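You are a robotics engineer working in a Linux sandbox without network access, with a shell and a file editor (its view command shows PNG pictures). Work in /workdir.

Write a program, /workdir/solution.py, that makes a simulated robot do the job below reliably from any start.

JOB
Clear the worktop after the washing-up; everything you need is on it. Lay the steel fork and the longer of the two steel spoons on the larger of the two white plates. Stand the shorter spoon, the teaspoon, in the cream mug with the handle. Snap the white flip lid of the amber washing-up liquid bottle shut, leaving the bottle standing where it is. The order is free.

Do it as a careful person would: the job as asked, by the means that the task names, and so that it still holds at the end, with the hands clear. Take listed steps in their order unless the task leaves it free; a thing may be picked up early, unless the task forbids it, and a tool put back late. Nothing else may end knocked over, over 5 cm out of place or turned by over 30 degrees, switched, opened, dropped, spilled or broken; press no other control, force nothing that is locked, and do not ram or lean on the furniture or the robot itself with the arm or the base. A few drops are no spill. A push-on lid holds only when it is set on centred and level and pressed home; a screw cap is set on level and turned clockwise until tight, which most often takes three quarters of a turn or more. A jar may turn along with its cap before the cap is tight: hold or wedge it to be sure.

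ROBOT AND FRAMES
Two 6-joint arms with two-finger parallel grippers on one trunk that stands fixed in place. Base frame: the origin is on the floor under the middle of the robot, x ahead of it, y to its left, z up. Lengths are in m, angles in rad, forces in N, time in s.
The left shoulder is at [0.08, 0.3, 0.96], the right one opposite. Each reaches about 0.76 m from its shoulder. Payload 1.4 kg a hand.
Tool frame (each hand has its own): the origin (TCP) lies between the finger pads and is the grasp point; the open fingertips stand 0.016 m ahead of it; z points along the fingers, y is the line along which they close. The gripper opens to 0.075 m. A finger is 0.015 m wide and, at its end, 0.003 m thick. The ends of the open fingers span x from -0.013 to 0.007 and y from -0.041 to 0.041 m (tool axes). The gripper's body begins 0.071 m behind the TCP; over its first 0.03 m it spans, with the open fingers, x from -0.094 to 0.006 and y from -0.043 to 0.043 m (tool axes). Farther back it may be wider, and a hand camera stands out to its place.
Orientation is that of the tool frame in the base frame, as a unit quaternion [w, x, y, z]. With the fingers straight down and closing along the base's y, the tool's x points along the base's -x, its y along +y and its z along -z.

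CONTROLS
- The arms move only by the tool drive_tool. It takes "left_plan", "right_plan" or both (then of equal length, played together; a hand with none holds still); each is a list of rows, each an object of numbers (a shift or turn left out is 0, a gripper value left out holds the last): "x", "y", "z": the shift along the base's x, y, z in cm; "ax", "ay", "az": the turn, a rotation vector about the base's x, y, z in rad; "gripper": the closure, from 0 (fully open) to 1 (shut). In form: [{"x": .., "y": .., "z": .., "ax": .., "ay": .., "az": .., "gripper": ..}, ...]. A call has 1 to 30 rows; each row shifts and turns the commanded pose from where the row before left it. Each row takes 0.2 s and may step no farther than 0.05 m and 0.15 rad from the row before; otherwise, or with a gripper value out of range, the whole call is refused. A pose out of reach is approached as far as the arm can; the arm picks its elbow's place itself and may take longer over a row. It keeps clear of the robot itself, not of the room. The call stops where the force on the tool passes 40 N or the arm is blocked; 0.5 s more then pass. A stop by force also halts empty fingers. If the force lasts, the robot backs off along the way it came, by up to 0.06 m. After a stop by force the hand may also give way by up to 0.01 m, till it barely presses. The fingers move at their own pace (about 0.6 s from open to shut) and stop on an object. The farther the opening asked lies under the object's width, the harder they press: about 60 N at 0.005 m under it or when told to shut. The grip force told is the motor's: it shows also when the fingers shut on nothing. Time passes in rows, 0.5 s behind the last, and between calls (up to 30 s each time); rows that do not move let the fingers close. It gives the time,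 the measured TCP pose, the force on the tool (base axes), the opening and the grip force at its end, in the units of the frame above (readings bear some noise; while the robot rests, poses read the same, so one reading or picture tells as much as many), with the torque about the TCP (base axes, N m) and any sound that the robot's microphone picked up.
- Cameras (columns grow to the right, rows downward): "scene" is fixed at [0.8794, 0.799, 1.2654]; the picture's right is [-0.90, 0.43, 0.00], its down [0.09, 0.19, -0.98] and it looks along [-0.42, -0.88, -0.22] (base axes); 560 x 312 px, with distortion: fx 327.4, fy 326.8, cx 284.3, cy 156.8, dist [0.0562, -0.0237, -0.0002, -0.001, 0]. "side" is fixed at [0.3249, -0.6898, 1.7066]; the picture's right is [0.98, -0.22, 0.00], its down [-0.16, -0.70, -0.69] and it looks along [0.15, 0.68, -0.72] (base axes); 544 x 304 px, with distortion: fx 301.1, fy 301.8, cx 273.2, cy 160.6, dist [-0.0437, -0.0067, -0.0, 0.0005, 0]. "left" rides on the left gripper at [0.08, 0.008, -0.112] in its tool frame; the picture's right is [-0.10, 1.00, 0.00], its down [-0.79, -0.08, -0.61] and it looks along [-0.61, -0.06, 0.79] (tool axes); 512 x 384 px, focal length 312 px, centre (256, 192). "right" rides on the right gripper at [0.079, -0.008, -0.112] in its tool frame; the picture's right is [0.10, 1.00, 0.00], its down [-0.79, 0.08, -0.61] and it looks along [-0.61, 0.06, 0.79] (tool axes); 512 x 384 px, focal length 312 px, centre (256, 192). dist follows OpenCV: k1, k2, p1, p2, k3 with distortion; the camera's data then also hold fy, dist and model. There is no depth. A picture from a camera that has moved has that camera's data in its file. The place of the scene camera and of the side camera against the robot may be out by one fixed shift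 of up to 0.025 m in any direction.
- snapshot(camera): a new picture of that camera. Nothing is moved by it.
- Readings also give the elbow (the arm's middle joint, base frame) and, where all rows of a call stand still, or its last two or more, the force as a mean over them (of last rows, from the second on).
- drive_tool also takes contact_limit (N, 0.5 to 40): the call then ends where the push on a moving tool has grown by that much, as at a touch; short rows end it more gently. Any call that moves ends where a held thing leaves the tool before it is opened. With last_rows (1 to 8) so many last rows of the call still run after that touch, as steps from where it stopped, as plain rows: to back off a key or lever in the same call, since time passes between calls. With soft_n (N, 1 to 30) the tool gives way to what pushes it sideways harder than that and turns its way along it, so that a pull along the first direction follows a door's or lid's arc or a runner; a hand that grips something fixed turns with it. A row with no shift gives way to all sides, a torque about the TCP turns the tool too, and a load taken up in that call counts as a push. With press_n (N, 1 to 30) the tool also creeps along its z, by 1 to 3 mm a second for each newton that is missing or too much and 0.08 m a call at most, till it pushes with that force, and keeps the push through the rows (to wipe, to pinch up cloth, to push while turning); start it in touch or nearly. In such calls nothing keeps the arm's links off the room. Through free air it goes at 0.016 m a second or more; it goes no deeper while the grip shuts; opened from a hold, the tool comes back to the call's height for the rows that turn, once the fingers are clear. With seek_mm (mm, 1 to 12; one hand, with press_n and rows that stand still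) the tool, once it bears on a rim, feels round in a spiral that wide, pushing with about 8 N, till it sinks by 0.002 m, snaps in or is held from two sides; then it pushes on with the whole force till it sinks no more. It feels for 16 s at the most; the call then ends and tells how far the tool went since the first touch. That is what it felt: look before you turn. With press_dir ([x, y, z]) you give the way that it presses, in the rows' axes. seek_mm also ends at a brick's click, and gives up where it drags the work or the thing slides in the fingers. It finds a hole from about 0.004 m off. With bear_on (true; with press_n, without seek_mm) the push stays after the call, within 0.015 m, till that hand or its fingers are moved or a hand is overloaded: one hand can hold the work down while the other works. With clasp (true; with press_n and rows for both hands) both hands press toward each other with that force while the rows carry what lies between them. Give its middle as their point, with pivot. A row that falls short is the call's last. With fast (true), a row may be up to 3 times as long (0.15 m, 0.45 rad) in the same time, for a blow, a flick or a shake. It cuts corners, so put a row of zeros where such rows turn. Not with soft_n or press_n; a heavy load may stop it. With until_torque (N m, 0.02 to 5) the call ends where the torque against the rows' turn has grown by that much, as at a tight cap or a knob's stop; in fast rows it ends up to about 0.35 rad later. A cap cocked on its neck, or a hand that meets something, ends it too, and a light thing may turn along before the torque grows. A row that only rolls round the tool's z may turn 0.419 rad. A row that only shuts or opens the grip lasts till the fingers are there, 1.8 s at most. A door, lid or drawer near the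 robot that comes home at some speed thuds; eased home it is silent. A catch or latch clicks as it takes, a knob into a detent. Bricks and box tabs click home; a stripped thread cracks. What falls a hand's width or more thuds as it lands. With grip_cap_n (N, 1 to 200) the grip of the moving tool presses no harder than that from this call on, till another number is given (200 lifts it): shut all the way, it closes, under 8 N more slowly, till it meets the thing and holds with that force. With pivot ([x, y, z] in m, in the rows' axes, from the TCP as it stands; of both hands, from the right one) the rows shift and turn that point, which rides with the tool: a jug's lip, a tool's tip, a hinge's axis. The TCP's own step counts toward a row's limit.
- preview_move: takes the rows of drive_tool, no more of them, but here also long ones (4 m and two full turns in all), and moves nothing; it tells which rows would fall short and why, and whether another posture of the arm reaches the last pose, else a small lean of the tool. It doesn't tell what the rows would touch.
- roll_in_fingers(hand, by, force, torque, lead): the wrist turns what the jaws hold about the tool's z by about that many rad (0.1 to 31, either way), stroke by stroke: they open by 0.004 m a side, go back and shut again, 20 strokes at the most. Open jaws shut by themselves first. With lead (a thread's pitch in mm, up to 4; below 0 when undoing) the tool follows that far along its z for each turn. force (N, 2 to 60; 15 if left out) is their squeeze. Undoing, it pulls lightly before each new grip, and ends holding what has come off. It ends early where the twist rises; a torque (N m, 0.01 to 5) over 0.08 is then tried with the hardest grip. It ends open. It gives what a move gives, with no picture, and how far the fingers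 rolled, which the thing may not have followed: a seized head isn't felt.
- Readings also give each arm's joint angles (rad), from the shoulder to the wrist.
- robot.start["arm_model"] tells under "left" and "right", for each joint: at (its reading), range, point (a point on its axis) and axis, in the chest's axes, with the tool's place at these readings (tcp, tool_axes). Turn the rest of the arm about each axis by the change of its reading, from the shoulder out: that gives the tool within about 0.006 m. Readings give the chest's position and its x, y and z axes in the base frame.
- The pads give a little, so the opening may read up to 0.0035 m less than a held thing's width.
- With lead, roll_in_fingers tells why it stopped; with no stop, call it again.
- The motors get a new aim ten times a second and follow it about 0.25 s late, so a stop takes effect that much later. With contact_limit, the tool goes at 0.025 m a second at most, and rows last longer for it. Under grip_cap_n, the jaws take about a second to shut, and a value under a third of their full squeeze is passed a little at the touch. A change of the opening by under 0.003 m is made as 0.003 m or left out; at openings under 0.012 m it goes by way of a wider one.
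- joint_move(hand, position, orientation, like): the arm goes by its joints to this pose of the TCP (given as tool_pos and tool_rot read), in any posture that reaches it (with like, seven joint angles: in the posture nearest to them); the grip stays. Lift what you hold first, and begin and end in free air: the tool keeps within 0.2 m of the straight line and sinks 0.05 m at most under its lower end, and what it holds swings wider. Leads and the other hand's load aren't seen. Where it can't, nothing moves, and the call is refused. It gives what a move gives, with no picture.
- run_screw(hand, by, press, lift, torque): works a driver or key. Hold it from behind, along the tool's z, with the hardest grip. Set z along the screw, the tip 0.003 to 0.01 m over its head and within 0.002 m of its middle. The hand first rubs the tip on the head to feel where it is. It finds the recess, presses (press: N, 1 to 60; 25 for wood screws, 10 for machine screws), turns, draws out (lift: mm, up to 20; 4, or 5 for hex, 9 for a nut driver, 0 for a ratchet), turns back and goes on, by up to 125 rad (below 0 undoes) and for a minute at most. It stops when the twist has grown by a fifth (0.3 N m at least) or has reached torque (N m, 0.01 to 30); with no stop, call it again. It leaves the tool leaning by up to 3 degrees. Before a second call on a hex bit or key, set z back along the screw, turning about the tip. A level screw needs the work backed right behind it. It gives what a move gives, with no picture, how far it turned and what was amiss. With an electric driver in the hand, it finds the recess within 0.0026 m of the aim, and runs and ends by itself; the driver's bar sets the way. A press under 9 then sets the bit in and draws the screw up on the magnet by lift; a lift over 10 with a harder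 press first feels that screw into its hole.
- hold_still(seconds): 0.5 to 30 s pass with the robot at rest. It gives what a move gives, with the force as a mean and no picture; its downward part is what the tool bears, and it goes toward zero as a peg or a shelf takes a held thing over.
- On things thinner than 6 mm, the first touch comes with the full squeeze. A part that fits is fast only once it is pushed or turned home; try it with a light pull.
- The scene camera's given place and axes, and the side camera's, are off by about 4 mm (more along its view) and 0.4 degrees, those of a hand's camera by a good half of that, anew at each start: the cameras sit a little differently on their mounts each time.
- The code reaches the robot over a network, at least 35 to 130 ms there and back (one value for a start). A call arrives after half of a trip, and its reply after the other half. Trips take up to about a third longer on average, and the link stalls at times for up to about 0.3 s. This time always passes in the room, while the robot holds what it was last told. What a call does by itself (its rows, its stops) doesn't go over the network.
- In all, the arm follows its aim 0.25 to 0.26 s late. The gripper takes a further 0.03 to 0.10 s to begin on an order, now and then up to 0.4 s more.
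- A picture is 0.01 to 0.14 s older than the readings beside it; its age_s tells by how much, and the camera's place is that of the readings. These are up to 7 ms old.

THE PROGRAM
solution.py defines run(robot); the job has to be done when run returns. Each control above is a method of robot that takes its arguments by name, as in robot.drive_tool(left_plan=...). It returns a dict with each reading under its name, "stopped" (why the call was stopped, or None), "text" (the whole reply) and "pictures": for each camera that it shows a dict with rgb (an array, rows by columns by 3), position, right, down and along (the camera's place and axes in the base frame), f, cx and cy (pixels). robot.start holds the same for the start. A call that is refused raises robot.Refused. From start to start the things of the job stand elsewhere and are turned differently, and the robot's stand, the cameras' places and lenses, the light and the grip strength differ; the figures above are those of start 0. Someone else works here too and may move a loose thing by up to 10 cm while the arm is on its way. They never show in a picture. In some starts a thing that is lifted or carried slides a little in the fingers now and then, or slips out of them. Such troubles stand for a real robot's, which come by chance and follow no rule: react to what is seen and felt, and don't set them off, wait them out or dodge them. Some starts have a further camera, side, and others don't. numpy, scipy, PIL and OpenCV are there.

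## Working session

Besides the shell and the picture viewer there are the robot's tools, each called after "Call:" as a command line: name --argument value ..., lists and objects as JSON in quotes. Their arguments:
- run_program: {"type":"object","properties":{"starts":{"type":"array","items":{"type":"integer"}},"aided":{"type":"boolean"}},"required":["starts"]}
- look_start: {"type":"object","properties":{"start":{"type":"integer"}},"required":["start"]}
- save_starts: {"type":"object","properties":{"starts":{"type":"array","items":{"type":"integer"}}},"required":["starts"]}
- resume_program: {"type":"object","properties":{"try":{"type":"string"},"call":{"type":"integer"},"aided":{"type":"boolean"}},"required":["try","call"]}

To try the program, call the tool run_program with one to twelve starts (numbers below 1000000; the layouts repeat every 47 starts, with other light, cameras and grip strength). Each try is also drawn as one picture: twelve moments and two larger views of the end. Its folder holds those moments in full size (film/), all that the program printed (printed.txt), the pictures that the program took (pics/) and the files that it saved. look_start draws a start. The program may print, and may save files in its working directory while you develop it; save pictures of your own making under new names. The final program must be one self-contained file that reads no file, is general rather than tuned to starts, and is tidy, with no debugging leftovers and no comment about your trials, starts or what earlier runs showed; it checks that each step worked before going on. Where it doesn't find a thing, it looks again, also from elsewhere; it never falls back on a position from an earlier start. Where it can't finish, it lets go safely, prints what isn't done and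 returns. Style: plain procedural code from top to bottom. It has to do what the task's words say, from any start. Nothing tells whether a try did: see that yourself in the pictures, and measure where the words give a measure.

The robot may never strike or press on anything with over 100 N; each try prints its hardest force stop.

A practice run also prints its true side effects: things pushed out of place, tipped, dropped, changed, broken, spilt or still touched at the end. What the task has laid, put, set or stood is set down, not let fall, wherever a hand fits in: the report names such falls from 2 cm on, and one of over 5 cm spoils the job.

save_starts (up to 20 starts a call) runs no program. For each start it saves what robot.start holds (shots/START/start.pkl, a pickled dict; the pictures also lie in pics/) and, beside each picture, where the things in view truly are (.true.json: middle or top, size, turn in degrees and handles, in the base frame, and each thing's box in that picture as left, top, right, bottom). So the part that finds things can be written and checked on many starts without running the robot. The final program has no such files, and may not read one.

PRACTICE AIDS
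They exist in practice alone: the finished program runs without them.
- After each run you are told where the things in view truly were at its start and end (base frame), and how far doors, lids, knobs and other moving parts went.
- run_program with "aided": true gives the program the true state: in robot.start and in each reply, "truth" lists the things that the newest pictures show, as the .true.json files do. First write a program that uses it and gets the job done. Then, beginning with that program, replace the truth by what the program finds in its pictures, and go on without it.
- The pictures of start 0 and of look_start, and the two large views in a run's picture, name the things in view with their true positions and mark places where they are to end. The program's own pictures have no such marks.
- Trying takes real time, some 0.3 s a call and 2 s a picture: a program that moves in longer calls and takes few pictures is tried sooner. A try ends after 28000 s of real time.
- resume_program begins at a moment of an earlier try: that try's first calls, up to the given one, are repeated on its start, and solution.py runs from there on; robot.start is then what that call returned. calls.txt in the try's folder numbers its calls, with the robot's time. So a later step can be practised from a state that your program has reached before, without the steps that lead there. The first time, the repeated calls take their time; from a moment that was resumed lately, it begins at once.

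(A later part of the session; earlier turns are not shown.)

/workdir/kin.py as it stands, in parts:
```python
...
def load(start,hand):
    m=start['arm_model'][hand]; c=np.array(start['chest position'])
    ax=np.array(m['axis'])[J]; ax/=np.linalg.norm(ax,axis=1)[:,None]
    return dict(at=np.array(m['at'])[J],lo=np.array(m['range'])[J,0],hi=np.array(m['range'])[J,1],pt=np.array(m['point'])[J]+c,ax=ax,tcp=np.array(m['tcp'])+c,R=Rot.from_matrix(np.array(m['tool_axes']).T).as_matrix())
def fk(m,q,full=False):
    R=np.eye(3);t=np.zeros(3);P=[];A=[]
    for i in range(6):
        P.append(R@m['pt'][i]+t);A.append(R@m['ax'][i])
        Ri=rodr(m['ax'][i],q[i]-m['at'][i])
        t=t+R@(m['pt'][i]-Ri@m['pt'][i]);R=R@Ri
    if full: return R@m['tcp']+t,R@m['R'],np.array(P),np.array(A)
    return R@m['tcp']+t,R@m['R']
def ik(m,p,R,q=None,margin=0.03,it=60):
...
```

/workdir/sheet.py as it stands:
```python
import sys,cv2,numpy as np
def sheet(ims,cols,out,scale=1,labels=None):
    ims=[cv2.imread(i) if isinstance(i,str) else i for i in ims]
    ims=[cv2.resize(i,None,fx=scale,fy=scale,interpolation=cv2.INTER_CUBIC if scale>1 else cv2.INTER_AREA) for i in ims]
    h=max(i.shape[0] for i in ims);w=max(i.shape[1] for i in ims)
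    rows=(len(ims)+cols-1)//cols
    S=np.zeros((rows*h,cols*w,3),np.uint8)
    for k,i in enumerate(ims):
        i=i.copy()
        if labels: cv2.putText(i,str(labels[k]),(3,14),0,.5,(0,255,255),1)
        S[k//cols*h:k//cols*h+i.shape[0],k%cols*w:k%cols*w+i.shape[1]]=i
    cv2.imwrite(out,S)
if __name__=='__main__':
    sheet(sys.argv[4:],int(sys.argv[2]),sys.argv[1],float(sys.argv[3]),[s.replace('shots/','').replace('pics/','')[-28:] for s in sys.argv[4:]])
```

Call:
run_program --starts '[5,8]' --aided true

```text
start 5: the program ran to its end; ended at 84 s after 90 calls; force stops 0; side effects: none; picture: runs/005_start5/film.png
truly, at the start (base frame, m): fork middle [0.569, 0.24, 0.911], turned -97.0 degrees; dinner plate middle [0.5, -0.033, 0.912], turned -90.0 degrees; spoon middle [0.397, 0.283, 0.909], turned -79.0 degrees; teaspoon middle [0.547, -0.253, 0.907], turned -98.0 degrees; mug top [0.535, -0.509, 0.907], turned -42.0 degrees; flip lid of the washing-up liquid middle [0.706, -0.079, 1.113], turned to 70.0 degrees (shut 0.0, open 150.0); spray bottle middle [0.5, 0.403, 1.035], turned -90.0 degrees; mug middle [0.548, -0.521, 0.947], turned -42.0 degrees; middle cupboard drawer middle [0.675, -0.37, 0.777], slid to 0.0 (shut 0.0, open 0.665); top drawer unit drawer middle [0.675, 0.19, 0.777], slid to 0.0 (shut 0.0, open 0.665); side plate middle [0.71, 0.355, 0.91], turned -90.0 degrees
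truly, at the end (base frame, m): fork middle [0.569, 0.24, 0.911], turned -97.0 degrees; dinner plate middle [0.5, -0.033, 0.912], turned -90.0 degrees; spoon middle [0.397, 0.283, 0.909], turned -79.0 degrees; teaspoon middle [0.547, -0.253, 0.907], turned -98.0 degrees; mug top [0.535, -0.509, 0.907], turned -42.0 degrees; flip lid of the washing-up liquid middle [0.706, -0.079, 1.113], turned to 70.0 degrees (shut 0.0, open 150.0); spray bottle trigger middle [0.5, 0.439, 1.125], turned to -0.0 degrees (shut 0.0, open 20.0); spray bottle middle [0.5, 0.403, 1.035], turned -90.0 degrees; mug middle [0.548, -0.521, 0.947], turned -42.0 degrees
truly, parts that move: flip lid of the washing-up liquid turns from 0 (shut) to 150 (open) degrees: 70 at the start, 70 to 70 on the way, 70 at the end; middle cupboard drawer slides from 0 (shut) to 665 (open) mm: 0 at the start, 0 to 0 on the way, 0 at the end; top drawer unit drawer slides from 0 (shut) to 665 (open) mm: 0 at the start, 0 to 0 on the way, 0 at the end; spray bottle trigger turns from 0 (shut) to 20 (open) degrees: -0 at the start, -0 to -0 on the way, -0 at the end

start 8: the program ran to its end; ended at 81 s after 90 calls; force stops 0; side effects: none; picture: runs/005_start8/film.png
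truly, at the start (base frame, m): fork middle [0.565, 0.283, 0.911], turned 88.0 degrees; dinner plate middle [0.5, 0.017, 0.912], turned -90.0 degrees; spoon middle [0.49, 0.28, 0.909], turned -90.0 degrees; teaspoon middle [0.423, -0.218, 0.907], turned 96.0 degrees; mug top [0.49, -0.43, 0.907], turned 147.0 degrees; flip lid of the washing-up liquid middle [0.762, -0.086, 1.113], turned to 70.0 degrees (shut 0.0, open 150.0); mug middle [0.475, -0.42, 0.947], turned 147.0 degrees; spray bottle middle [0.5, 0.453, 1.035], turned -90.0 degrees; spray bottle trigger middle [0.5, 0.489, 1.125], turned to -0.0 degrees (shut 0.0, open 20.0); middle cupboard drawer middle [0.675, -0.32, 0.777], slid to 0.0 (shut 0.0, open 0.665); top drawer unit drawer middle [0.675, 0.24, 0.777], slid to 0.0 (shut 0.0, open 0.665); side plate middle [0.71, 0.405, 0.91], turned -90.0 degrees; second drawer unit drawer middle [0.675, 0.24, 0.633], slid to 0.0 (shut 0.0, open 0.665)
truly, at the end (base frame, m): fork middle [0.565, 0.283, 0.911], turned 88.0 degrees; dinner plate middle [0.5, 0.017, 0.912], turned -90.0 degrees; spoon middle [0.49, 0.28, 0.909], turned -90.0 degrees; teaspoon middle [0.423, -0.218, 0.907], turned 96.0 degrees; mug top [0.49, -0.43, 0.907], turned 147.0 degrees; flip lid of the washing-up liquid middle [0.762, -0.086, 1.113], turned to 70.0 degrees (shut 0.0, open 150.0); spray bottle middle [0.5, 0.453, 1.035], turned -90.0 degrees; mug middle [0.475, -0.42, 0.947], turned 147.0 degrees; spray bottle trigger middle [0.5, 0.489, 1.125], turned to -0.0 degrees (shut 0.0, open 20.0)
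truly, parts that move: flip lid of the washing-up liquid turns from 0 (shut) to 150 (open) degrees: 70 at the start, 70 to 70 on the way, 70 at the end; spray bottle trigger turns from 0 (shut) to 20 (open) degrees: -0 at the start, -0 to -0 on the way, -0 at the end; middle cupboard drawer slides from 0 (shut) to 665 (open) mm: 0 at the start, 0 to 0 on the way, 0 at the end; top drawer unit drawer slides from 0 (shut) to 665 (open) mm: 0 at the start, 0 to 0 on the way, 0 at the end; second drawer unit drawer slides from 0 (shut) to 665 (open) mm: 0 at the start, 0 to 0 on the way, 0 at the end
```

```bash
cd /workdir; cat > fm.py <<'E'
import pickle,numpy as np,cv2
from sheet import sheet
ims=[]
for c in('left','right'):
    A=[pickle.load(open(f'shots/{s}/start.pkl','rb'))['pictures'][c]['rgb'] for s in range(37)]
    ims.append(np.percentile(A,70,axis=0).astype(np.uint8)[...,::-1])
for c in('left','right'):
    A=[r['pictures'][c]['rgb'] for s in(5,8) for h,r in pickle.load(open(f'runs/005_start{s}/log.pkl','rb')) if h==c]
    ims.append(np.percentile(A,80,axis=0).astype(np.uint8)[...,::-1])
ims=[np.ascontiguousarray((255*(i/255.)**.6).astype(np.uint8)) for i in ims]
for i in ims:
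    i[::50,::5]=(0,0,255); i[::5,::50]=(0,0,255)
sheet(ims,2,'v/a.png',1.6)
E
python3 fm.py
```

```text
(no output)
```

View /workdir/v/a.png

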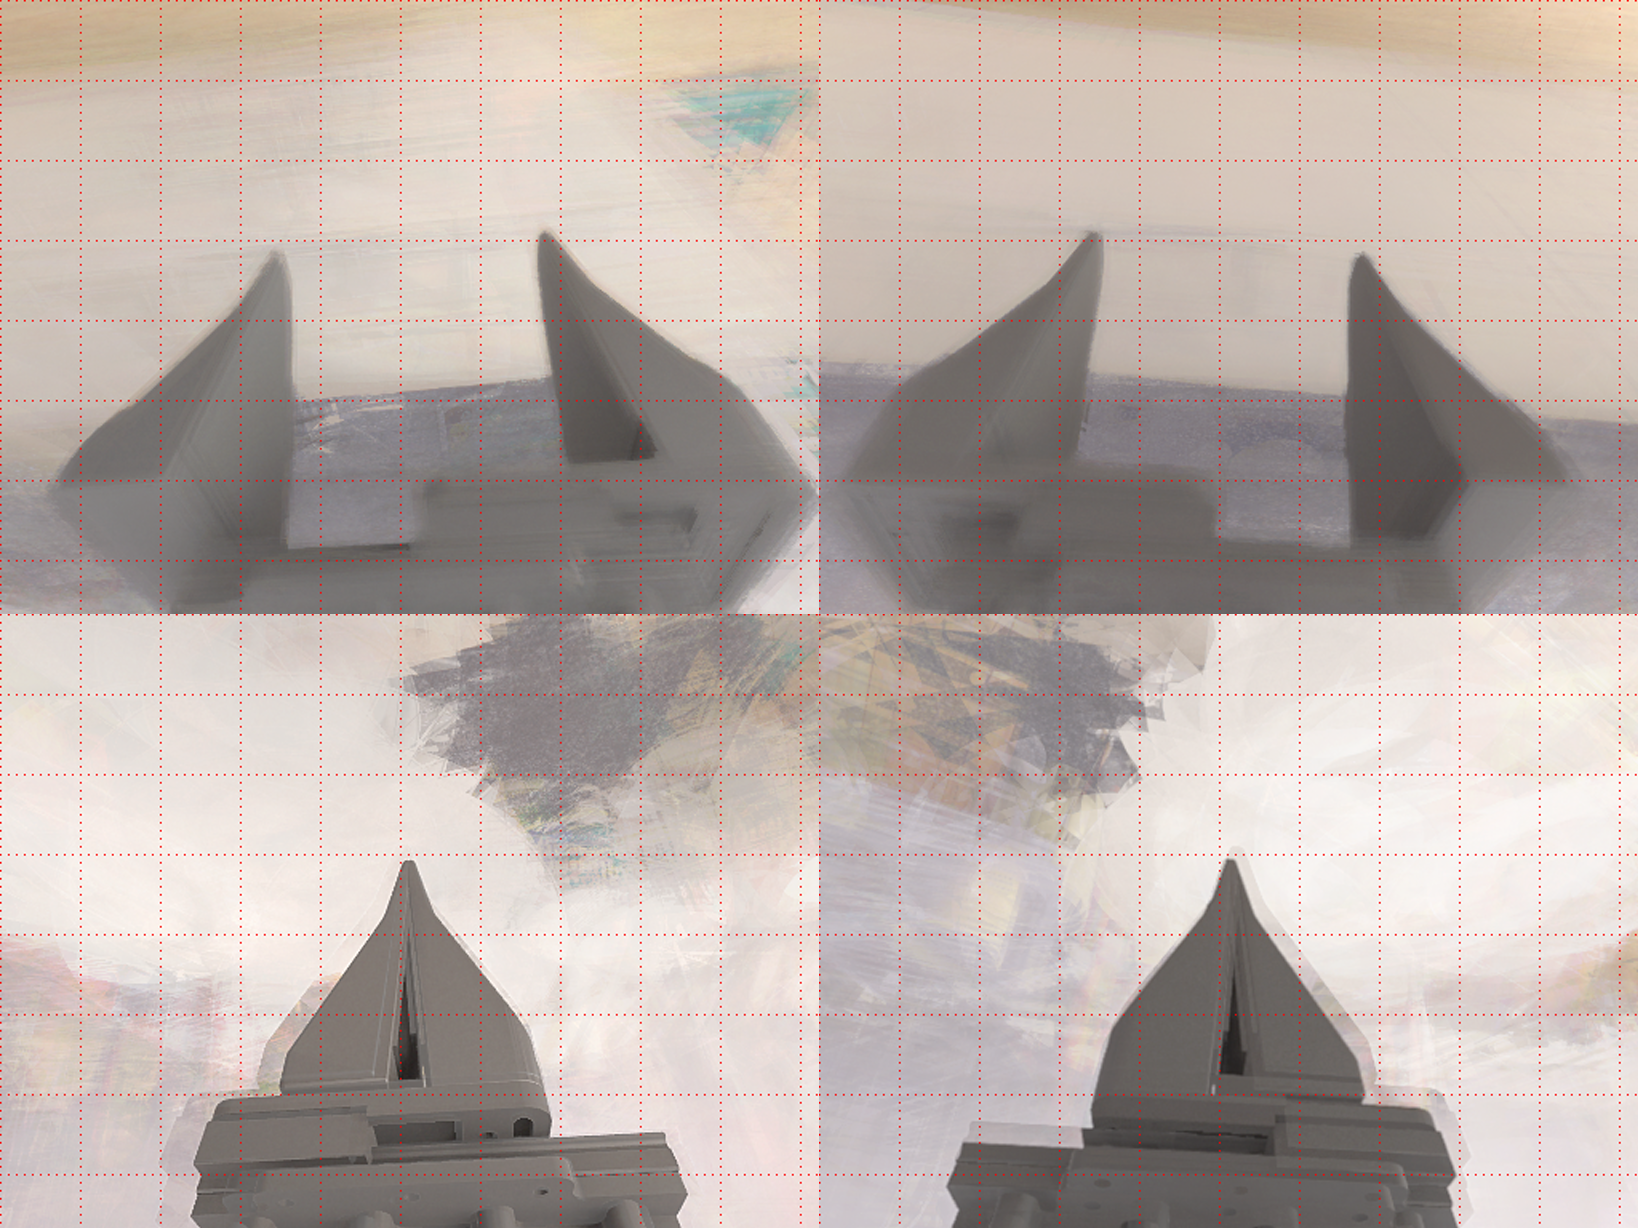

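```bash
cd /workdir; cat > ba0.py <<'E'
import pickle,sys,cv2,numpy as np,time
from kin import *
from sheet import sheet
from scipy.optimize import least_squares
TOP=.9
X0,Y0,RES=.28,-.8,.001
NX,NY=550,1600
gx,gy=np.meshgrid(X0+RES*np.arange(NX),Y0+RES*np.arange(NY),indexing='ij')
G=np.stack([gx,gy,gx*0+TOP],-1).astype(np.float32)
FM=np.full((384,512),255,np.uint8)
cv2.fillPoly(FM,[np.array([[244,140],[268,140],[288,185],[355,255],[362,288],[420,288],[455,320],[455,384],[57,384],[57,320],[92,288],[150,288],[157,255],[224,185]])],0)
def proj(C,R,X):
    d=(X-C)@R
    z=np.maximum(d[...,2],1e-3)
    return np.stack([255.5+311.7*d[...,0]/z,191.5+311.7*d[...,1]/z],-1)
def back(C,R,u,z=TOP):
    d=np.c_[(u-[255.5,191.5])/311.7,np.ones(len(u))]@R.T
    return C+d*((z-C[2])/d[:,2])[:,None]
def ortho(v):
    u=proj(v['C'].astype(np.float32),v['R'].astype(np.float32),G).astype(np.float32)
    im=cv2.remap(v['rgb'],u,None,cv2.INTER_LINEAR)
    ok=cv2.remap(FM,u,None,cv2.INTER_NEAREST)>0
    h=v['C'][2]-TOP; d2=((G-v['C'])**2).sum(-1)
    ok&=d2/h/311.7<.003
    g=np.log(cv2.cvtColor(im,cv2.COLOR_RGB2GRAY).astype(np.float32)+10)
    lv=np.percentile(g[ok],25)
    sm=cv2.GaussianBlur(g,(0,0),2)
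    ok&=sm<lv+.45
    ok=cv2.erode(ok.astype(np.uint8),np.ones((15,15)))>0
    t=np.clip(cv2.GaussianBlur(g,(0,0),.8)-cv2.GaussianBlur(g,(0,0),3),-.15,.15)*ok
    v['im'],v['ok'],v['t']=im,ok,t
def match(a,b,S,H=20):
    both=cv2.blur((a['ok']&b['ok']).astype(np.float32),(2*H,2*H))
    M=[]
    for i in range(H+S,NX-H-S,25):
        for j in range(H+S,NY-H-S,25):
            if both[i,j]<.7: continue
            r=cv2.matchTemplate(b['t'][i-H-S:i+H+S+1,j-H-S:j+H+S+1],a['t'][i-H:i+H+1,j-H:j+H+1],cv2.TM_CCORR)
            r/= (a['t'][i-H:i+H+1,j-H:j+H+1]**2).sum()**.5*(b['t'][i-H:i+H+1,j-H:j+H+1]**2).sum()**.5
            _,m,_,(v,u)=cv2.minMaxLoc(r)
            if not(0<u<2*S and 0<v<2*S): continue
            du=.5*(r[u-1,v]-r[u+1,v])/(r[u-1,v]-2*m+r[u+1,v]);dv=.5*(r[u,v-1]-r[u,v+1])/(r[u,v-1]-2*m+r[u,v+1])
            r[max(u-4,0):u+5,max(v-4,0):v+5]=0
            if m>.3 and m>1.5*r.max(): M.append([X0+RES*i,Y0+RES*j,TOP,X0+RES*(i+u+du-S),Y0+RES*(j+v+dv-S),TOP,m])
    M=np.array(M).reshape(-1,7)
    return proj(a['C'],a['R'],M[:,:3]),proj(b['C'],b['R'],M[:,3:6]),M
if __name__=='__main__':
    L=pickle.load(open(sys.argv[1]+'/log.pkl','rb'))
    V=[]
    for h,r in L:
        p=r['pictures'][h]
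        R=Rot.from_matrix(np.c_[p['right'],p['down'],p['along']]).as_matrix()
        V.append(dict(h=h,rgb=p['rgb'],C=p['position'],R=R,q=np.array(r[h+'_joint angles'])[J],p=np.array(r[h+'_tool_pos']),Rt=Rot.from_quat(r[h+'_tool_rot'],scalar_first=True).as_matrix()))
        ortho(V[-1])
    sheet([V[i]['im'][...,::-1] for i in (0,4,22,26)]+[cv2.cvtColor((V[i]['t']*800+128).astype(np.uint8),8) for i in (0,4)],2,'v/a.png',.6)
    P=[]
    for i in range(len(V)):
        o=''
        for j in range(i):
            ua,ub,M=match(V[i],V[j],30)
            if len(M)>=3: P.append((i,j,ua,ub)); o+=f' {j}:{len(M)}'
        if i%3==0: print(i,o)
    for v in V:
        for k in('im','ok','t'): del v[k]
    pickle.dump((V,P),open(sys.argv[1]+'/m.pkl','wb'))
E
time python3 ba0.py runs/005_start8 >/dev/null; python3 ba0.py runs/005_start5
```

```text
Traceback (most recent call last):
  File "/workdir/ba0.py", line 53, in <module>
    V.append(dict(h=h,rgb=p['rgb'],C=p['position'],R=R,q=np.array(r[h+'_joint angles'])[J],p=np.array(r[h+'_tool_pos']),Rt=Rot.from_quat(r[h+'_tool_rot'],scalar_first=True).as_matrix()))
                                                                  ~^^^^^^^^^^^^^^^^^^^
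KeyError: 'left_joint angles'

real	0m0.547s
user	0m0.507s
sys	0m0.127s
Traceback (most recent call last):
  File "/workdir/ba0.py", line 53, in <module>
    V.append(dict(h=h,rgb=p['rgb'],C=p['position'],R=R,q=np.array(r[h+'_joint angles'])[J],p=np.array(r[h+'_tool_pos']),Rt=Rot.from_quat(r[h+'_tool_rot'],scalar_first=True).as_matrix()))
                                                                  ~^^^^^^^^^^^^^^^^^^^
KeyError: 'left_joint angles'
```

View /workdir/v/a.png

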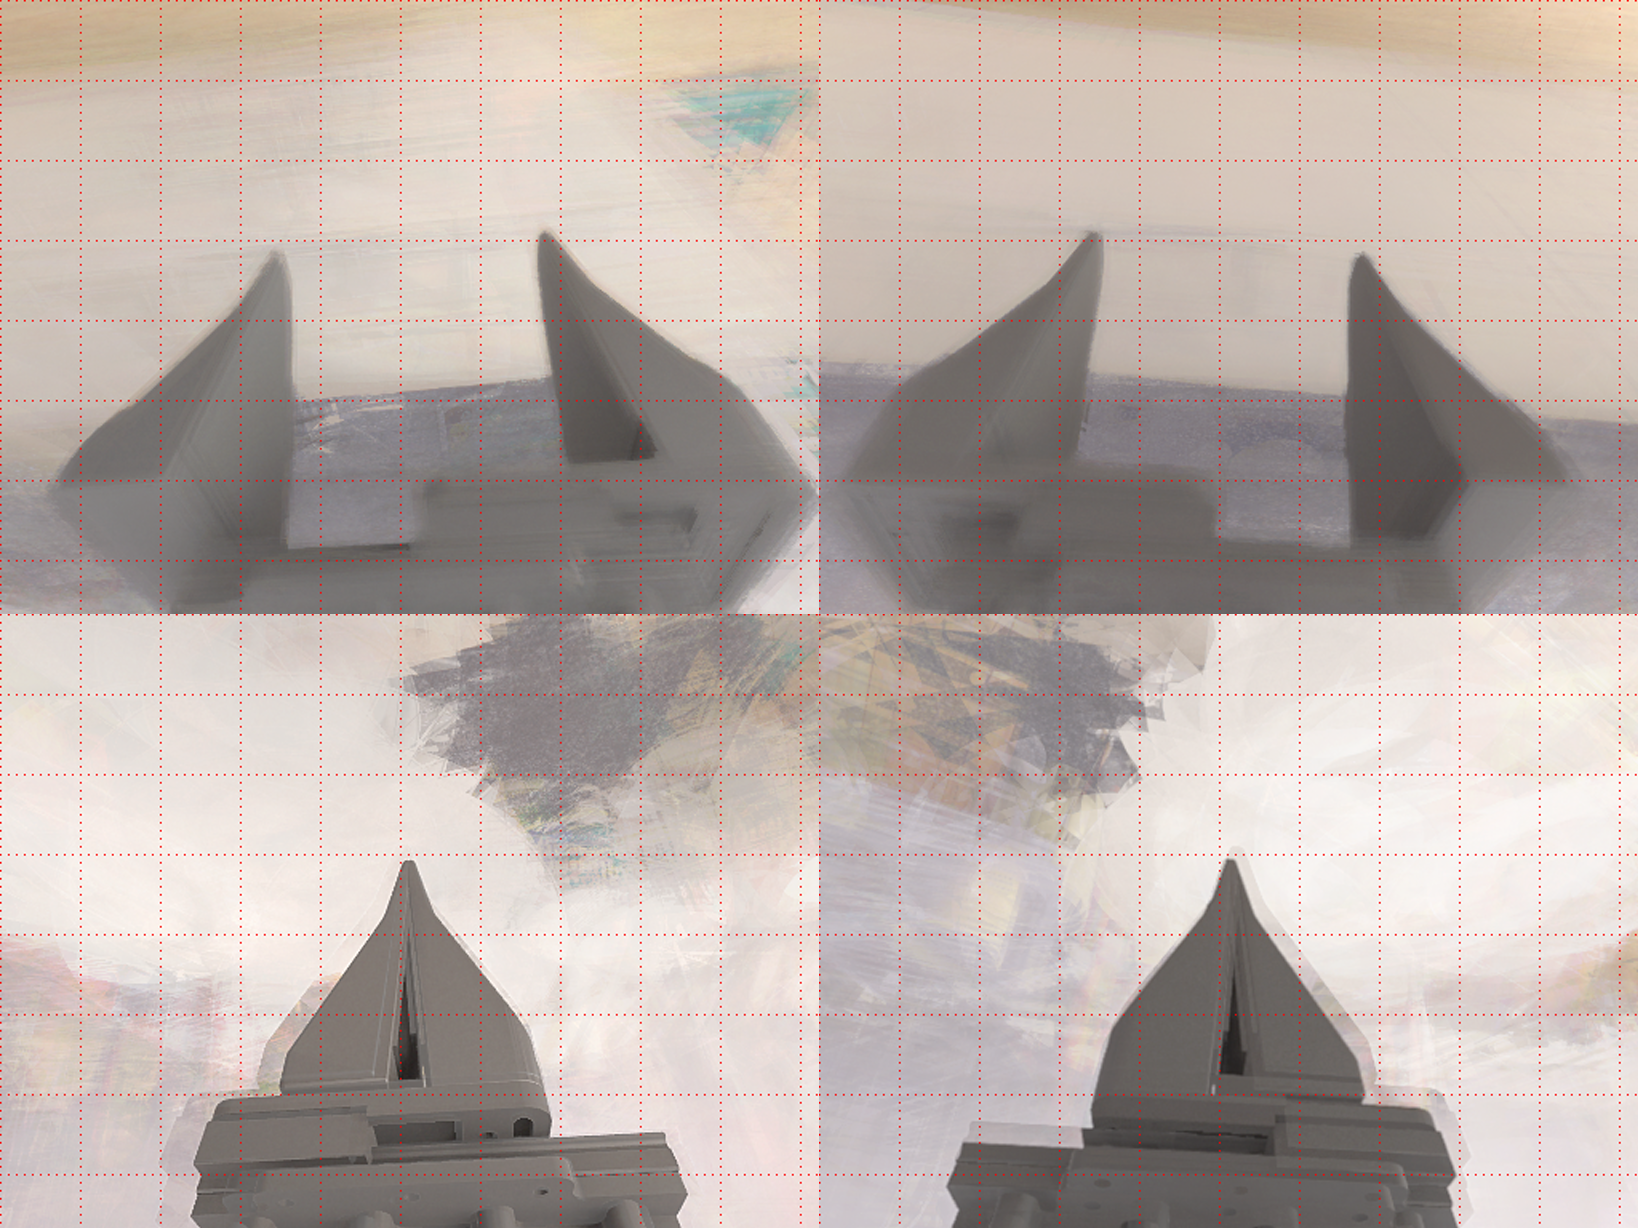

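```bash
cd /workdir
python3 - <<'E'
s=open('ba0.py').read()
a=s.index("        V.append(dict(h=h"); b=s.index("        ortho(V[-1])")
s=s[:a]+"""        Rt=R@Rot.from_rotvec(MOUNT[h][1],degrees=True).as_matrix().T; pt=p['position']-Rt@MOUNT[h][0]
        V.append(dict(h=h,rgb=p['rgb'],C=p['position'],R=R,q=ik(load(S0,h),pt,Rt,margin=-.05)[0],p=pt,Rt=Rt))
"""+s[b:]
s=s.replace("TOP=.9\n","TOP=.9\nMOUNT={'left':([.0796,.0078,-.1109],[-28.42,-31.38,91.77]),'right':([.0795,-.0077,-.1109],[-30.54,-27.72,81.08])}\nS0=pickle.load(open('shots/0/start.pkl','rb'))\n")
open('ba0.py','w').write(s)
E
time python3 ba0.py runs/005_start8 >/dev/null; python3 ba0.py runs/005_start5
```

```text
0 
3  0:53 1:30 2:55
6  0:34 1:26 2:35 3:41 4:36 5:39
9  0:13 2:13 3:14 4:19 5:22 6:13 7:19 8:20
12  0:25 1:11 2:25 3:24 4:32 5:45 6:31 7:44 8:56 9:19 10:6 11:20
15  0:22 2:22 3:24 4:22 5:24 6:22 7:23 8:27 9:16 10:10 11:15 12:25 13:19 14:30
18  5:16 6:5 7:30 8:25 9:8 11:9 12:25 14:25 15:21 16:3 17:35
21  0:64 1:37 2:64 3:53 4:37 5:26 6:32 7:12 8:23 9:11 11:8 12:23 13:22 14:11 15:18 16:14 20:50
24  22:113 23:96
27  22:21 23:20 24:21 25:24 26:32
30  22:11 23:9 24:10 25:11 26:18 27:18 28:18 29:15
33  31:4
36  19:3 22:18 23:12 24:18 25:19 26:9 28:6 32:3 35:10
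39  26:5 27:7 28:5 29:9 30:8 34:8 36:4 37:3 38:3
42  22:74 23:64 24:74 25:85 26:40 27:24 28:52 29:7 30:13 32:3 34:15 35:37 36:16 37:28 38:14
real	0m5.233s
user	0m4.960s
sys	0m0.523s
```

View /workdir/v/a.png

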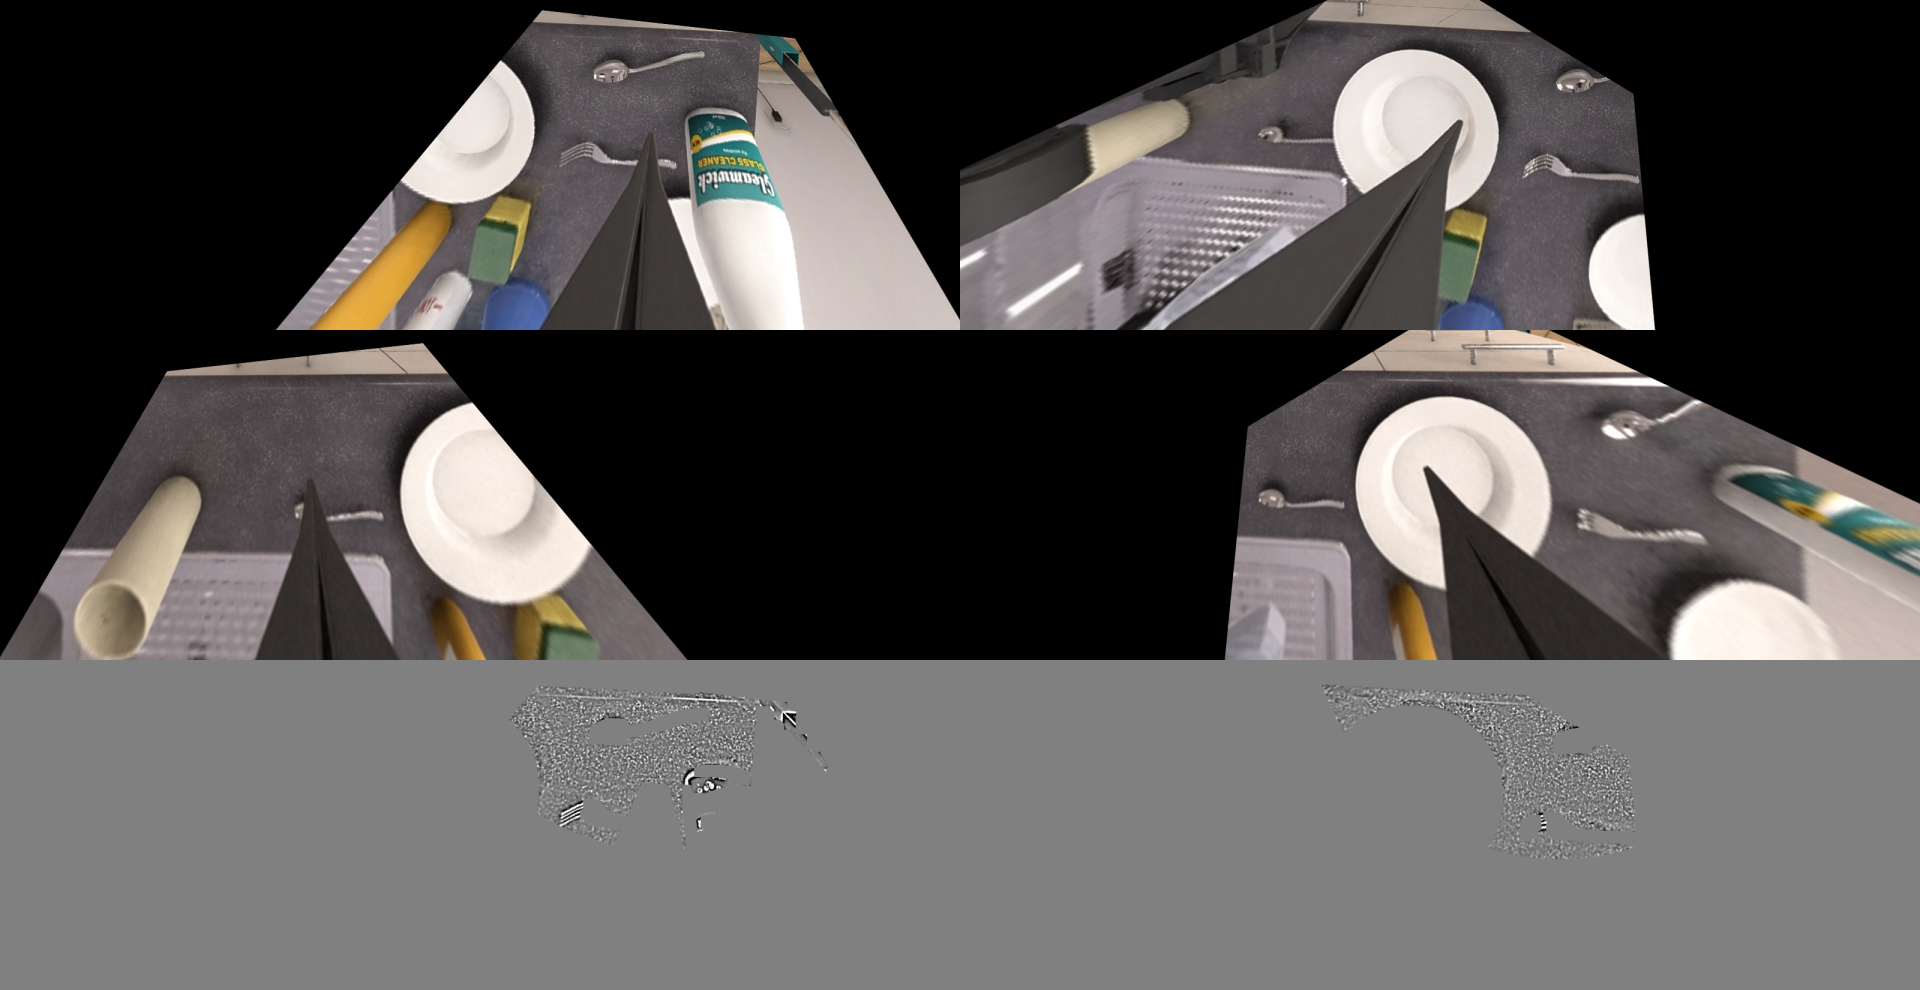

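```bash
cd /workdir; cat > ba1.py <<'E'
from ba0 import *
np.set_printoptions(suppress=True,linewidth=200,precision=1)
def skew(v):
    S=np.zeros(v.shape[:-1]+(3,3));S[...,0,1]=-v[...,2];S[...,0,2]=v[...,1];S[...,1,2]=-v[...,0]
    return S-np.swapaxes(S,-1,-2)
def pair(a,b,ua,ub):
    X=back(a['C'],a['R'],ua); d=X-a['C']; n=len(X)
    e=proj(b['C'],b['R'],X)-ub
    c=(X-b['C'])@b['R']
    Jp=np.zeros((n,2,3));Jp[:,0,0]=Jp[:,1,1]=311.7/c[:,2];Jp[:,:,2]=-311.7*c[:,:2]/c[:,2:]**2
    Jp=Jp@b['R'].T
    Q=np.tile(np.eye(3),(n,1,1));Q[:,:,2]-=d/d[:,2:]
    Ja=Jp@Q
    return e,np.concatenate([Ja,-Ja@skew(d),-Jp,Jp@skew(X-b['C'])],2),np.linalg.norm(d,axis=1)/np.linalg.norm(c,axis=1)
def solve(V,P):
    N=len(V)
    for it in range(15):
        H=np.zeros((6*N,6*N));g=np.zeros(6*N);E=[]
        for i,j,ua,ub in P:
            e,Jm,k=pair(V[i],V[j],ua,ub); sg=.3*np.hypot(1,k); r=np.linalg.norm(e,axis=1)/sg; E+=list(r)
            w=1/sg**2/(1+(r/max(2,30*.6**it))**2)
            ix=np.r_[6*i:6*i+6,6*j:6*j+6]
            H[np.ix_(ix,ix)]+=np.einsum('n,nai,naj->ij',w,Jm,Jm);g[ix]+=np.einsum('n,nai,na->i',w,Jm,e)
        for i,v in enumerate(V):
            w=np.r_[[1/.005**2]*3,[1/.06**2]*3]
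            e=np.r_[v['C']-v['C0'],Rot.from_matrix(v['R']@v['R0'].T).as_rotvec()]
            H[range(6*i,6*i+6),range(6*i,6*i+6)]+=w;g[6*i:6*i+6]+=w*e
        d=-np.linalg.solve(H,g).reshape(N,6)
        for v,x in zip(V,d): v['C']=v['C']+x[:3];v['R']=Rot.from_rotvec(x[3:]).as_matrix()@v['R']
    print('res',np.percentile(E,[50,90,99]),len(E))
    return np.sqrt(np.diag(np.linalg.inv(H))).reshape(N,6)
if __name__=='__main__':
    V,P=pickle.load(open(sys.argv[1]+'/m.pkl','rb'))
    for v in V: v['C0'],v['R0']=v['C'],v['R']
    solve(V,P)
    for S in(25,6):
        for v in V: ortho(v)
        P=[]
        for i in range(len(V)):
            for j in range(i):
                ua,ub,M=match(V[i],V[j],S)
                if len(M)>=3: P.append((i,j,ua,ub))
        sd=solve(V,P)
    print('cross',sum(len(p[2]) for p in P if V[p[0]]['h']!=V[p[1]]['h']))
    for v,s in zip(V,sd):
        dR=v['R']@v['R0'].T; w=np.degrees(Rot.from_matrix(dR).as_rotvec())
        dp=v['C']+dR@(v['p']-v['C0'])-v['p']
        p0,R0,Pt,A=fk(load(S0,v['h']),v['q'],True)
        dq=np.degrees(np.linalg.solve(np.vstack([np.cross(A,p0-Pt).T,A.T]),np.r_[dp,np.radians(w)]))
        print(v['h'][0],np.degrees(v['q']).round().astype(int),'dtcp',dp*1000,'w',w,'wt',v['Rt'].T@w,'dq',dq)
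    for v in V:
        for k in('im','ok','t'): del v[k]
    pickle.dump((V,P),open(sys.argv[1]+'/m2.pkl','wb'))
E
python3 ba1.py runs/005_start5
```

```text
res [0.2 0.7 1.8] 7935
res [0.1 0.3 0.6] 9073
res [0.1 0.3 0.8] 9545
cross 456
l [  0 -12  88  83  90   0] dtcp [4.5 2.3 7. ] w [-0.9 -1.9  2.1] wt [ 0.1 -1.9 -2.3] dq [-1.2 -0.1 -1.4 -0.4 -0.5  1.2]
l [-19 -10  86  82  89  -3] dtcp [5.  5.7 7.3] w [-0.6 -2.1  2.1] wt [ 0.2 -1.9 -2.4] dq [-1.7  0.4 -1.8 -0.4 -1.   0.9]
l [  0 -11  87  82  90   0] dtcp [4.5 3.2 7.2] w [-1.  -1.9  2.3] wt [ 0.1 -1.9 -2.5] dq [-1.4 -0.1 -1.4 -0.4 -0.7  1.1]
l [19 -9 86 82 93  8] dtcp [3.5 0.4 6.8] w [-1.4 -1.6  2.1] wt [ 0.2 -1.8 -2.4] dq [-0.8 -0.4 -1.  -0.4 -0.2  1.6]
l [34 -2 79 81 93  9] dtcp [ 1.7 -1.9  6. ] w [-1.5 -1.2  2.2] wt [-0.  -1.7 -2.4] dq [-0.1 -0.5 -0.6 -0.5  0.3  2.2]
l [28  7 74 77 92  3] dtcp [ 1.6 -3.   6.4] w [-1.3 -1.3  2. ] wt [-0.2 -1.7 -2.1] dq [ 0.2 -0.5 -0.7 -0.5  0.3  2.3]
l [ 30   9  72  79 101  28] dtcp [ 3.2 -0.4  6.4] w [-1.6 -1.6  2.2] wt [ 0.6 -1.6 -2.6] dq [-0.4 -0.7 -0.3 -0.7  0.   1.9]
l [27 21 66 73 91  2] dtcp [ 2.1 -3.3  5.9] w [-1.1 -1.2  2.1] wt [-0.2 -1.6 -2.1] dq [ 0.2 -0.5 -0.4 -0.6  0.3  2.3]
l [27 31 60 79 91  2] dtcp [ 3.4 -3.6  3.8] w [-0.7 -1.5  2.2] wt [-0.4 -1.6 -2.2] dq [ 0.2 -0.4 -0.3 -0.9  0.4  2.3]
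l [ 31  29  65  77  91 -39] dtcp [ 0.9 -4.5  3.4] w [-0.9 -1.4  2.5] wt [-1.3 -1.  -2.5] dq [ 0.4 -0.5  0.  -1.1  0.4  2.9]
l [ 33  22  76  73  91 -81] dtcp [-2.8 -4.   3.7] w [-0.7 -1.2  2.4] wt [-1.4  0.2 -2.4] dq [ 0.9 -0.9  0.6 -1.1  0.6  3.3]
l [ 31  28  65  77  91 -40] dtcp [-0.4 -6.1  3.7] w [-0.8 -1.4  2.1] wt [-1.3 -1.  -2.1] dq [ 0.8 -0.6  0.2 -1.1  0.5  2.8]
l [27 31 60 79 90  1] dtcp [ 3.8 -3.3  4.2] w [-0.8 -1.5  2.1] wt [-0.3 -1.7 -2.1] dq [ 0.1 -0.4 -0.4 -0.9  0.4  2.2]
l [23 28 65 77 90 42] dtcp [4.6 0.7 3.8] w [-0.6 -1.4  2.1] wt [ 0.8 -1.4 -2.1] dq [-0.4 -0.9  0.5 -1.2  0.3  1.7]
l [21 21 77 73 90 85] dtcp [2.7 4.4 4.2] w [-0.6 -1.5  2.1] wt [ 1.6 -0.4 -2.1] dq [-0.7 -1.7  1.7 -1.6  0.2  1.4]
l [18 29 66 71 89 83] dtcp [2.  4.4 4.7] w [-0.8 -1.4  2.1] wt [ 1.6 -0.4 -2.1] dq [-0.6 -2.   2.3 -2.   0.1  1.6]
l [19 31 62 68 88 40] dtcp [4.8 3.4 5.9] w [-1.  -1.3  2.4] wt [ 0.8 -1.4 -2.4] dq [-0.7 -1.   0.5 -1.1  0.1  1.7]
l [23 34 56 70 89 -1] dtcp [ 3.5 -1.3  5.8] w [-1.2 -1.1  2.3] wt [-0.3 -1.5 -2.4] dq [-0.2 -0.4 -0.4 -0.7  0.2  2.2]
l [23 20 70 55 89 -2] dtcp [ 1.6 -1.8  8.2] w [-1.5 -0.9  1.9] wt [-0.3 -1.4 -2.1] dq [ 0.  -0.5 -0.7 -0.3  0.2  2.1]
l [29  3 66 76 92  3] dtcp [ 0.5 -1.7  8.4] w [-1.8 -0.9  1.9] wt [-0.1 -1.6 -2.3] dq [-0.  -0.3 -1.3 -0.1  0.1  2.2]
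l [20 -9 85 82 93  9] dtcp [ 3.3 -0.8  7.2] w [-1.4 -1.6  1.9] wt [ 0.3 -1.8 -2.2] dq [-0.5 -0.4 -1.1 -0.4 -0.2  1.6]
l [  0 -12  87  82  90   0] dtcp [4.5 2.5 7.5] w [-1.  -1.9  2.1] wt [ 0.1 -1.9 -2.3] dq [-1.2 -0.  -1.5 -0.4 -0.6  1.2]
r [  1 -11  87  83  90   1] dtcp [-4.1 -0.2 -2.4] w [-1.3  2.1 -1.5] wt [1.8 2.1 0.9] dq [ 1.1  0.9 -0.5  1.8  2.1  2. ]
r [-19  -9  85  82  89  -3] dtcp [-4.4  5.3 -2.5] w [-0.3  2.4 -1.4] wt [1.4 2.2 0.9] dq [ 1.8  0.6 -0.3  1.8  2.2  2.6]
r [  0 -11  86  83  90   0] dtcp [-4.   0.4 -2.5] w [-1.3  2.2 -1.4] wt [1.7 2.2 0.9] dq [ 1.2  0.9 -0.6  1.8  2.1  2. ]
r [19 -9 85 82 93  9] dtcp [-2.3 -3.1 -2.3] w [-2.2  1.6 -1.4] wt [2.3 1.9 0.6] dq [ 0.7  1.2 -0.9  1.9  2.2  1.5]
r [34 -1 78 82 93  9] dtcp [-0.3 -5.7 -3. ] w [-2.8  0.9 -1.5] wt [2.6 2.  0.6] dq [ 0.3  1.3 -1.   2.1  2.3  1. ]
r [29  8 73 77 92  3] dtcp [-1.4 -4.  -2.5] w [-2.8  1.3 -1.3] wt [2.3 2.3 0.5] dq [ 0.6  1.6 -1.7  2.6  2.4  1. ]
r [ 30  10  71  80 100  28] dtcp [-0.5 -4.3 -2.4] w [-2.7  1.1 -1.4] wt [3.  1.1 0.3] dq [ 0.4  1.7 -1.8  2.6  2.3  1.1]
r [27 22 64 74 91  2] dtcp [-1.4 -3.7 -2.5] w [-2.8  1.4 -1.3] wt [2.2 2.5 0.6] dq [ 0.5  2.  -2.7  3.2  2.3  1. ]
r [27 31 59 80 91  2] dtcp [-0.8 -4.1 -0.6] w [-3.   1.2 -1. ] wt [2.3 2.4 0.6] dq [ 0.4  2.3 -3.5  3.6  2.3  1. ]
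r [ 31  29  63  78  91 -38] dtcp [ 0.2 -8.5 -1.1] w [-2.1  0.6 -1.6] wt [0.4 2.4 1.3] dq [-0.4  0.9 -0.9  1.7  1.7  0.9]
r [ 33  22  76  73  91 -81] dtcp [ 2.9 -8.2 -1. ] w [-2.9  1.2 -1.2] wt [-2.3  2.3  0.8] dq [-0.4  2.4 -3.1  3.4  1.9  0.4]
r [ 31  28  64  77  91 -40] dtcp [-0.7 -7.  -0.5] w [-2.1  0.4 -1.3] wt [0.5 2.2 1. ] dq [-0.2  0.6 -0.7  1.5  1.7  0.8]
r [27 32 58 80 90  1] dtcp [-0.6 -4.  -0.6] w [-3.   1.3 -1. ] wt [2.3 2.4 0.6] dq [ 0.4  2.4 -3.7  3.7  2.3  1. ]
r [22 29 64 78 90 42] dtcp [-0.6 -2.4 -2. ] w [-2.9  1.5 -1. ] wt [3.4 0.4 0.7] dq [ 0.6  2.4 -3.5  3.6  2.4  1.2]
r [20 21 77 73 89 85] dtcp [ 0.8 -1.  -3. ] w [-2.8  1.7 -0.9] wt [ 2.8 -1.9  0.6] dq [ 0.7  2.5 -3.5  3.6  2.3  1.3]
r [17 29 65 71 88 83] dtcp [ 0.6 -0.4 -3.7] w [-2.6  1.9 -1.2] wt [ 2.8 -1.8  0.7] dq [ 0.8  2.7 -4.3  4.1  2.4  1.4]
r [19 31 60 68 88 40] dtcp [-0.1 -3.5 -3.5] w [-2.6  1.9 -1.6] wt [3.4 0.5 1. ] dq [ 0.4  2.5 -3.8  3.9  2.4  1.2]
r [23 35 54 71 89 -1] dtcp [-1.2 -4.8 -2.9] w [-2.6  1.7 -1.5] wt [2.1 2.6 0.9] dq [ 0.2  2.5 -3.8  3.9  2.2  1. ]
r [23 20 69 56 89 -1] dtcp [-0.5 -4.6 -6.6] w [-2.2  1.9 -1.7] wt [1.9 2.6 0.7] dq [ 0.2  1.9 -2.1  2.8  2.1  0.8]
r [29  3 65 77 92  3] dtcp [-0.6 -4.7 -5.6] w [-2.4  1.6 -1.7] wt [2.2 2.4 0.5] dq [ 0.3  1.4 -1.1  2.3  2.2  0.9]
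r [20 -8 84 82 93  8] dtcp [-2.5 -2.5 -2.6] w [-2.2  1.6 -1.2] wt [2.2 1.9 0.4] dq [ 0.9  1.2 -0.8  1.9  2.2  1.3]
r [  0 -11  87  82  90   0] dtcp [-4.   0.7 -2.3] w [-1.4  2.2 -1.4] wt [1.8 2.2 0.8] dq [ 1.4  1.  -0.6  1.8  2.3  2.1]
```

```bash
cd /workdir; python3 ba1.py runs/005_start8 | head -4; cat > ba2.py <<'E'
from ba1 import *
np.set_printoptions(precision=2)
M={h:load(S0,h) for h in('left','right')}
def model(v,x):
    m=M[v['h']];p,R,P,A=fk(m,v['q'],True)
    com=[(P[1]+P[2])/2,(P[2]+P[3])/2,p-R@[.044,0,.14]];ms=[1.2,1.,1.5]
    tq=np.zeros(6)
    for j in range(1,5):
        for k in range(min(j-1,2),3): tq[j]+=A[j]@np.cross(com[k]-P[j],[0,0,-9.8*ms[k]])
    p1,R1=fk(m,v['q']+x[:6]+tq*np.r_[0,x[12:16],0])
    return p1+R1@(MOUNT[v['h']][0]+x[6:9]),R1@Rot.from_rotvec(x[9:12]).as_matrix()@Rot.from_rotvec(MOUNT[v['h']][1],degrees=True).as_matrix()
for run in sys.argv[1:]:
  V,P=pickle.load(open(run+'/m2.pkl','rb'))
  for sag in(1e-6,.003):
    pr=np.r_[[.03]*6,[.002]*3,[.004]*3,[sag]*4]
    def res(x):
        r=[];g=x[32:];Rz=Rot.from_rotvec([0,0,g[2]]).as_matrix();o=np.array([.5,0,.9])
        for v in V:
            C,R=model(v,x[:16] if v['h']=='left' else x[16:32])
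            r+=list((o+(1+g[3])*Rz@(v['C']-o)+[g[0],g[1],0]-C)/.001)+list(Rot.from_matrix(Rz@v['R']@R.T).as_rotvec()/.00175)
        return np.r_[r,x[:16]/pr,x[16:32]/pr]
    s=least_squares(res,np.zeros(36),x_scale=.01,loss='soft_l1');x=s.x
    r=s.fun[:len(V)*6].reshape(-1,6)
    print(run,'rms mm, .1deg',r.std(0),'max',np.abs(r).max(0),'gauge',x[32:]*1000)
    for k in(0,16): print('   ',np.degrees(x[k:k+6]),x[k+6:k+9]*1000,np.degrees(x[k+9:k+12]),x[k+12:k+16]*1000)
E
python3 ba2.py runs/005_start5 runs/005_start8
```

```text
res [0.2 0.6 1.8] 7964
res [0.1 0.3 0.7] 8466
res [0.1 0.3 0.6] 8749
cross 209
runs/005_start5 rms mm, .1deg [0.59 0.7  0.51 2.28 1.82 1.47] max [1.84 2.02 2.39 5.51 7.01 5.73] gauge [ -2.14 -14.53 -23.01  -2.88]
    [ 1.8   0.04 -0.51 -1.15  0.46  2.6 ] [-4.85  0.6  -0.51] [ 0.05 -0.   -0.05] [ 0.  0. -0. -0.]
    [-1.22 -0.02  0.27  2.34  1.93  0.88] [2.29 1.12 0.41] [ 0.1  -0.23 -0.02] [ 0.  0.  0. -0.]
runs/005_start5 rms mm, .1deg [0.6  0.73 0.52 2.27 1.5  1.47] max [2.26 2.37 2.19 5.79 7.11 5.73] gauge [ -2.9  -14.53 -22.99  -2.56]
    [ 1.84 -0.48 -0.45 -1.38  0.48  2.64] [-5.04  0.59 -1.14] [ 0.06  0.03 -0.05] [0.75 1.09 1.23 0.03]
    [-1.17 -0.51  0.37  2.01  1.95  0.92] [ 2.1   1.03 -0.22] [ 0.09 -0.21 -0.01] [ 0.7   0.94  5.58 -0.02]
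runs/005_start8 rms mm, .1deg [0.73 0.76 0.37 1.47 1.4  1.39] max [1.74 1.87 1.46 3.4  5.9  3.3 ] gauge [-1.86 11.85 16.24 12.17]
    [-0.76 -0.01 -0.36  2.9   1.55 -1.74] [ 4.51 -0.82 -0.86] [-0.14 -0.12  0.05] [0. 0. 0. 0.]
    [ 1.41  0.26 -1.12  0.22  0.23  0.78] [-1.02 -0.68 -0.99] [ 0.28 -0.02  0.03] [ 0.  0. -0. -0.]
runs/005_start8 rms mm, .1deg [0.51 0.78 0.38 1.42 0.97 1.39] max [1.34 1.81 1.35 3.8  5.45 3.32] gauge [-2.55 12.08 16.76 12.83]
    [-0.76 -0.65  0.13  2.5   1.56 -1.71] [ 4.31 -0.72 -1.81] [-0.14 -0.1   0.05] [ 0.98 -0.09  5.87  0.11]
    [ 1.46 -0.19 -0.65  0.02  0.25  0.8 ] [-1.12 -0.71 -1.72] [0.27 0.01 0.03] [ 0.71 -0.53  0.93 -0.02]
```

```bash
cd /workdir
python3 - <<'E'
from ba0 import *
ims=[]
a=cv2.imread('runs/004_start0/pics/018_left.png')[30:190,40:440]; ims.append(cv2.resize(a[::-1,::-1],None,fx=2.4,fy=2.4,interpolation=cv2.INTER_CUBIC))
for s,ks in((5,(10,14,32,36)),(8,(14,36,37))):
    V,P=pickle.load(open(f'runs/005_start{s}/m2.pkl','rb'))
    for k in ks: ims.append(cv2.resize(V[k]['rgb'][:205][::-1,::-1,::-1],None,fx=1.875,fy=1.875,interpolation=cv2.INTER_CUBIC))
sheet(ims,2,'v/a.png')
E
```

```text
(no output)
```

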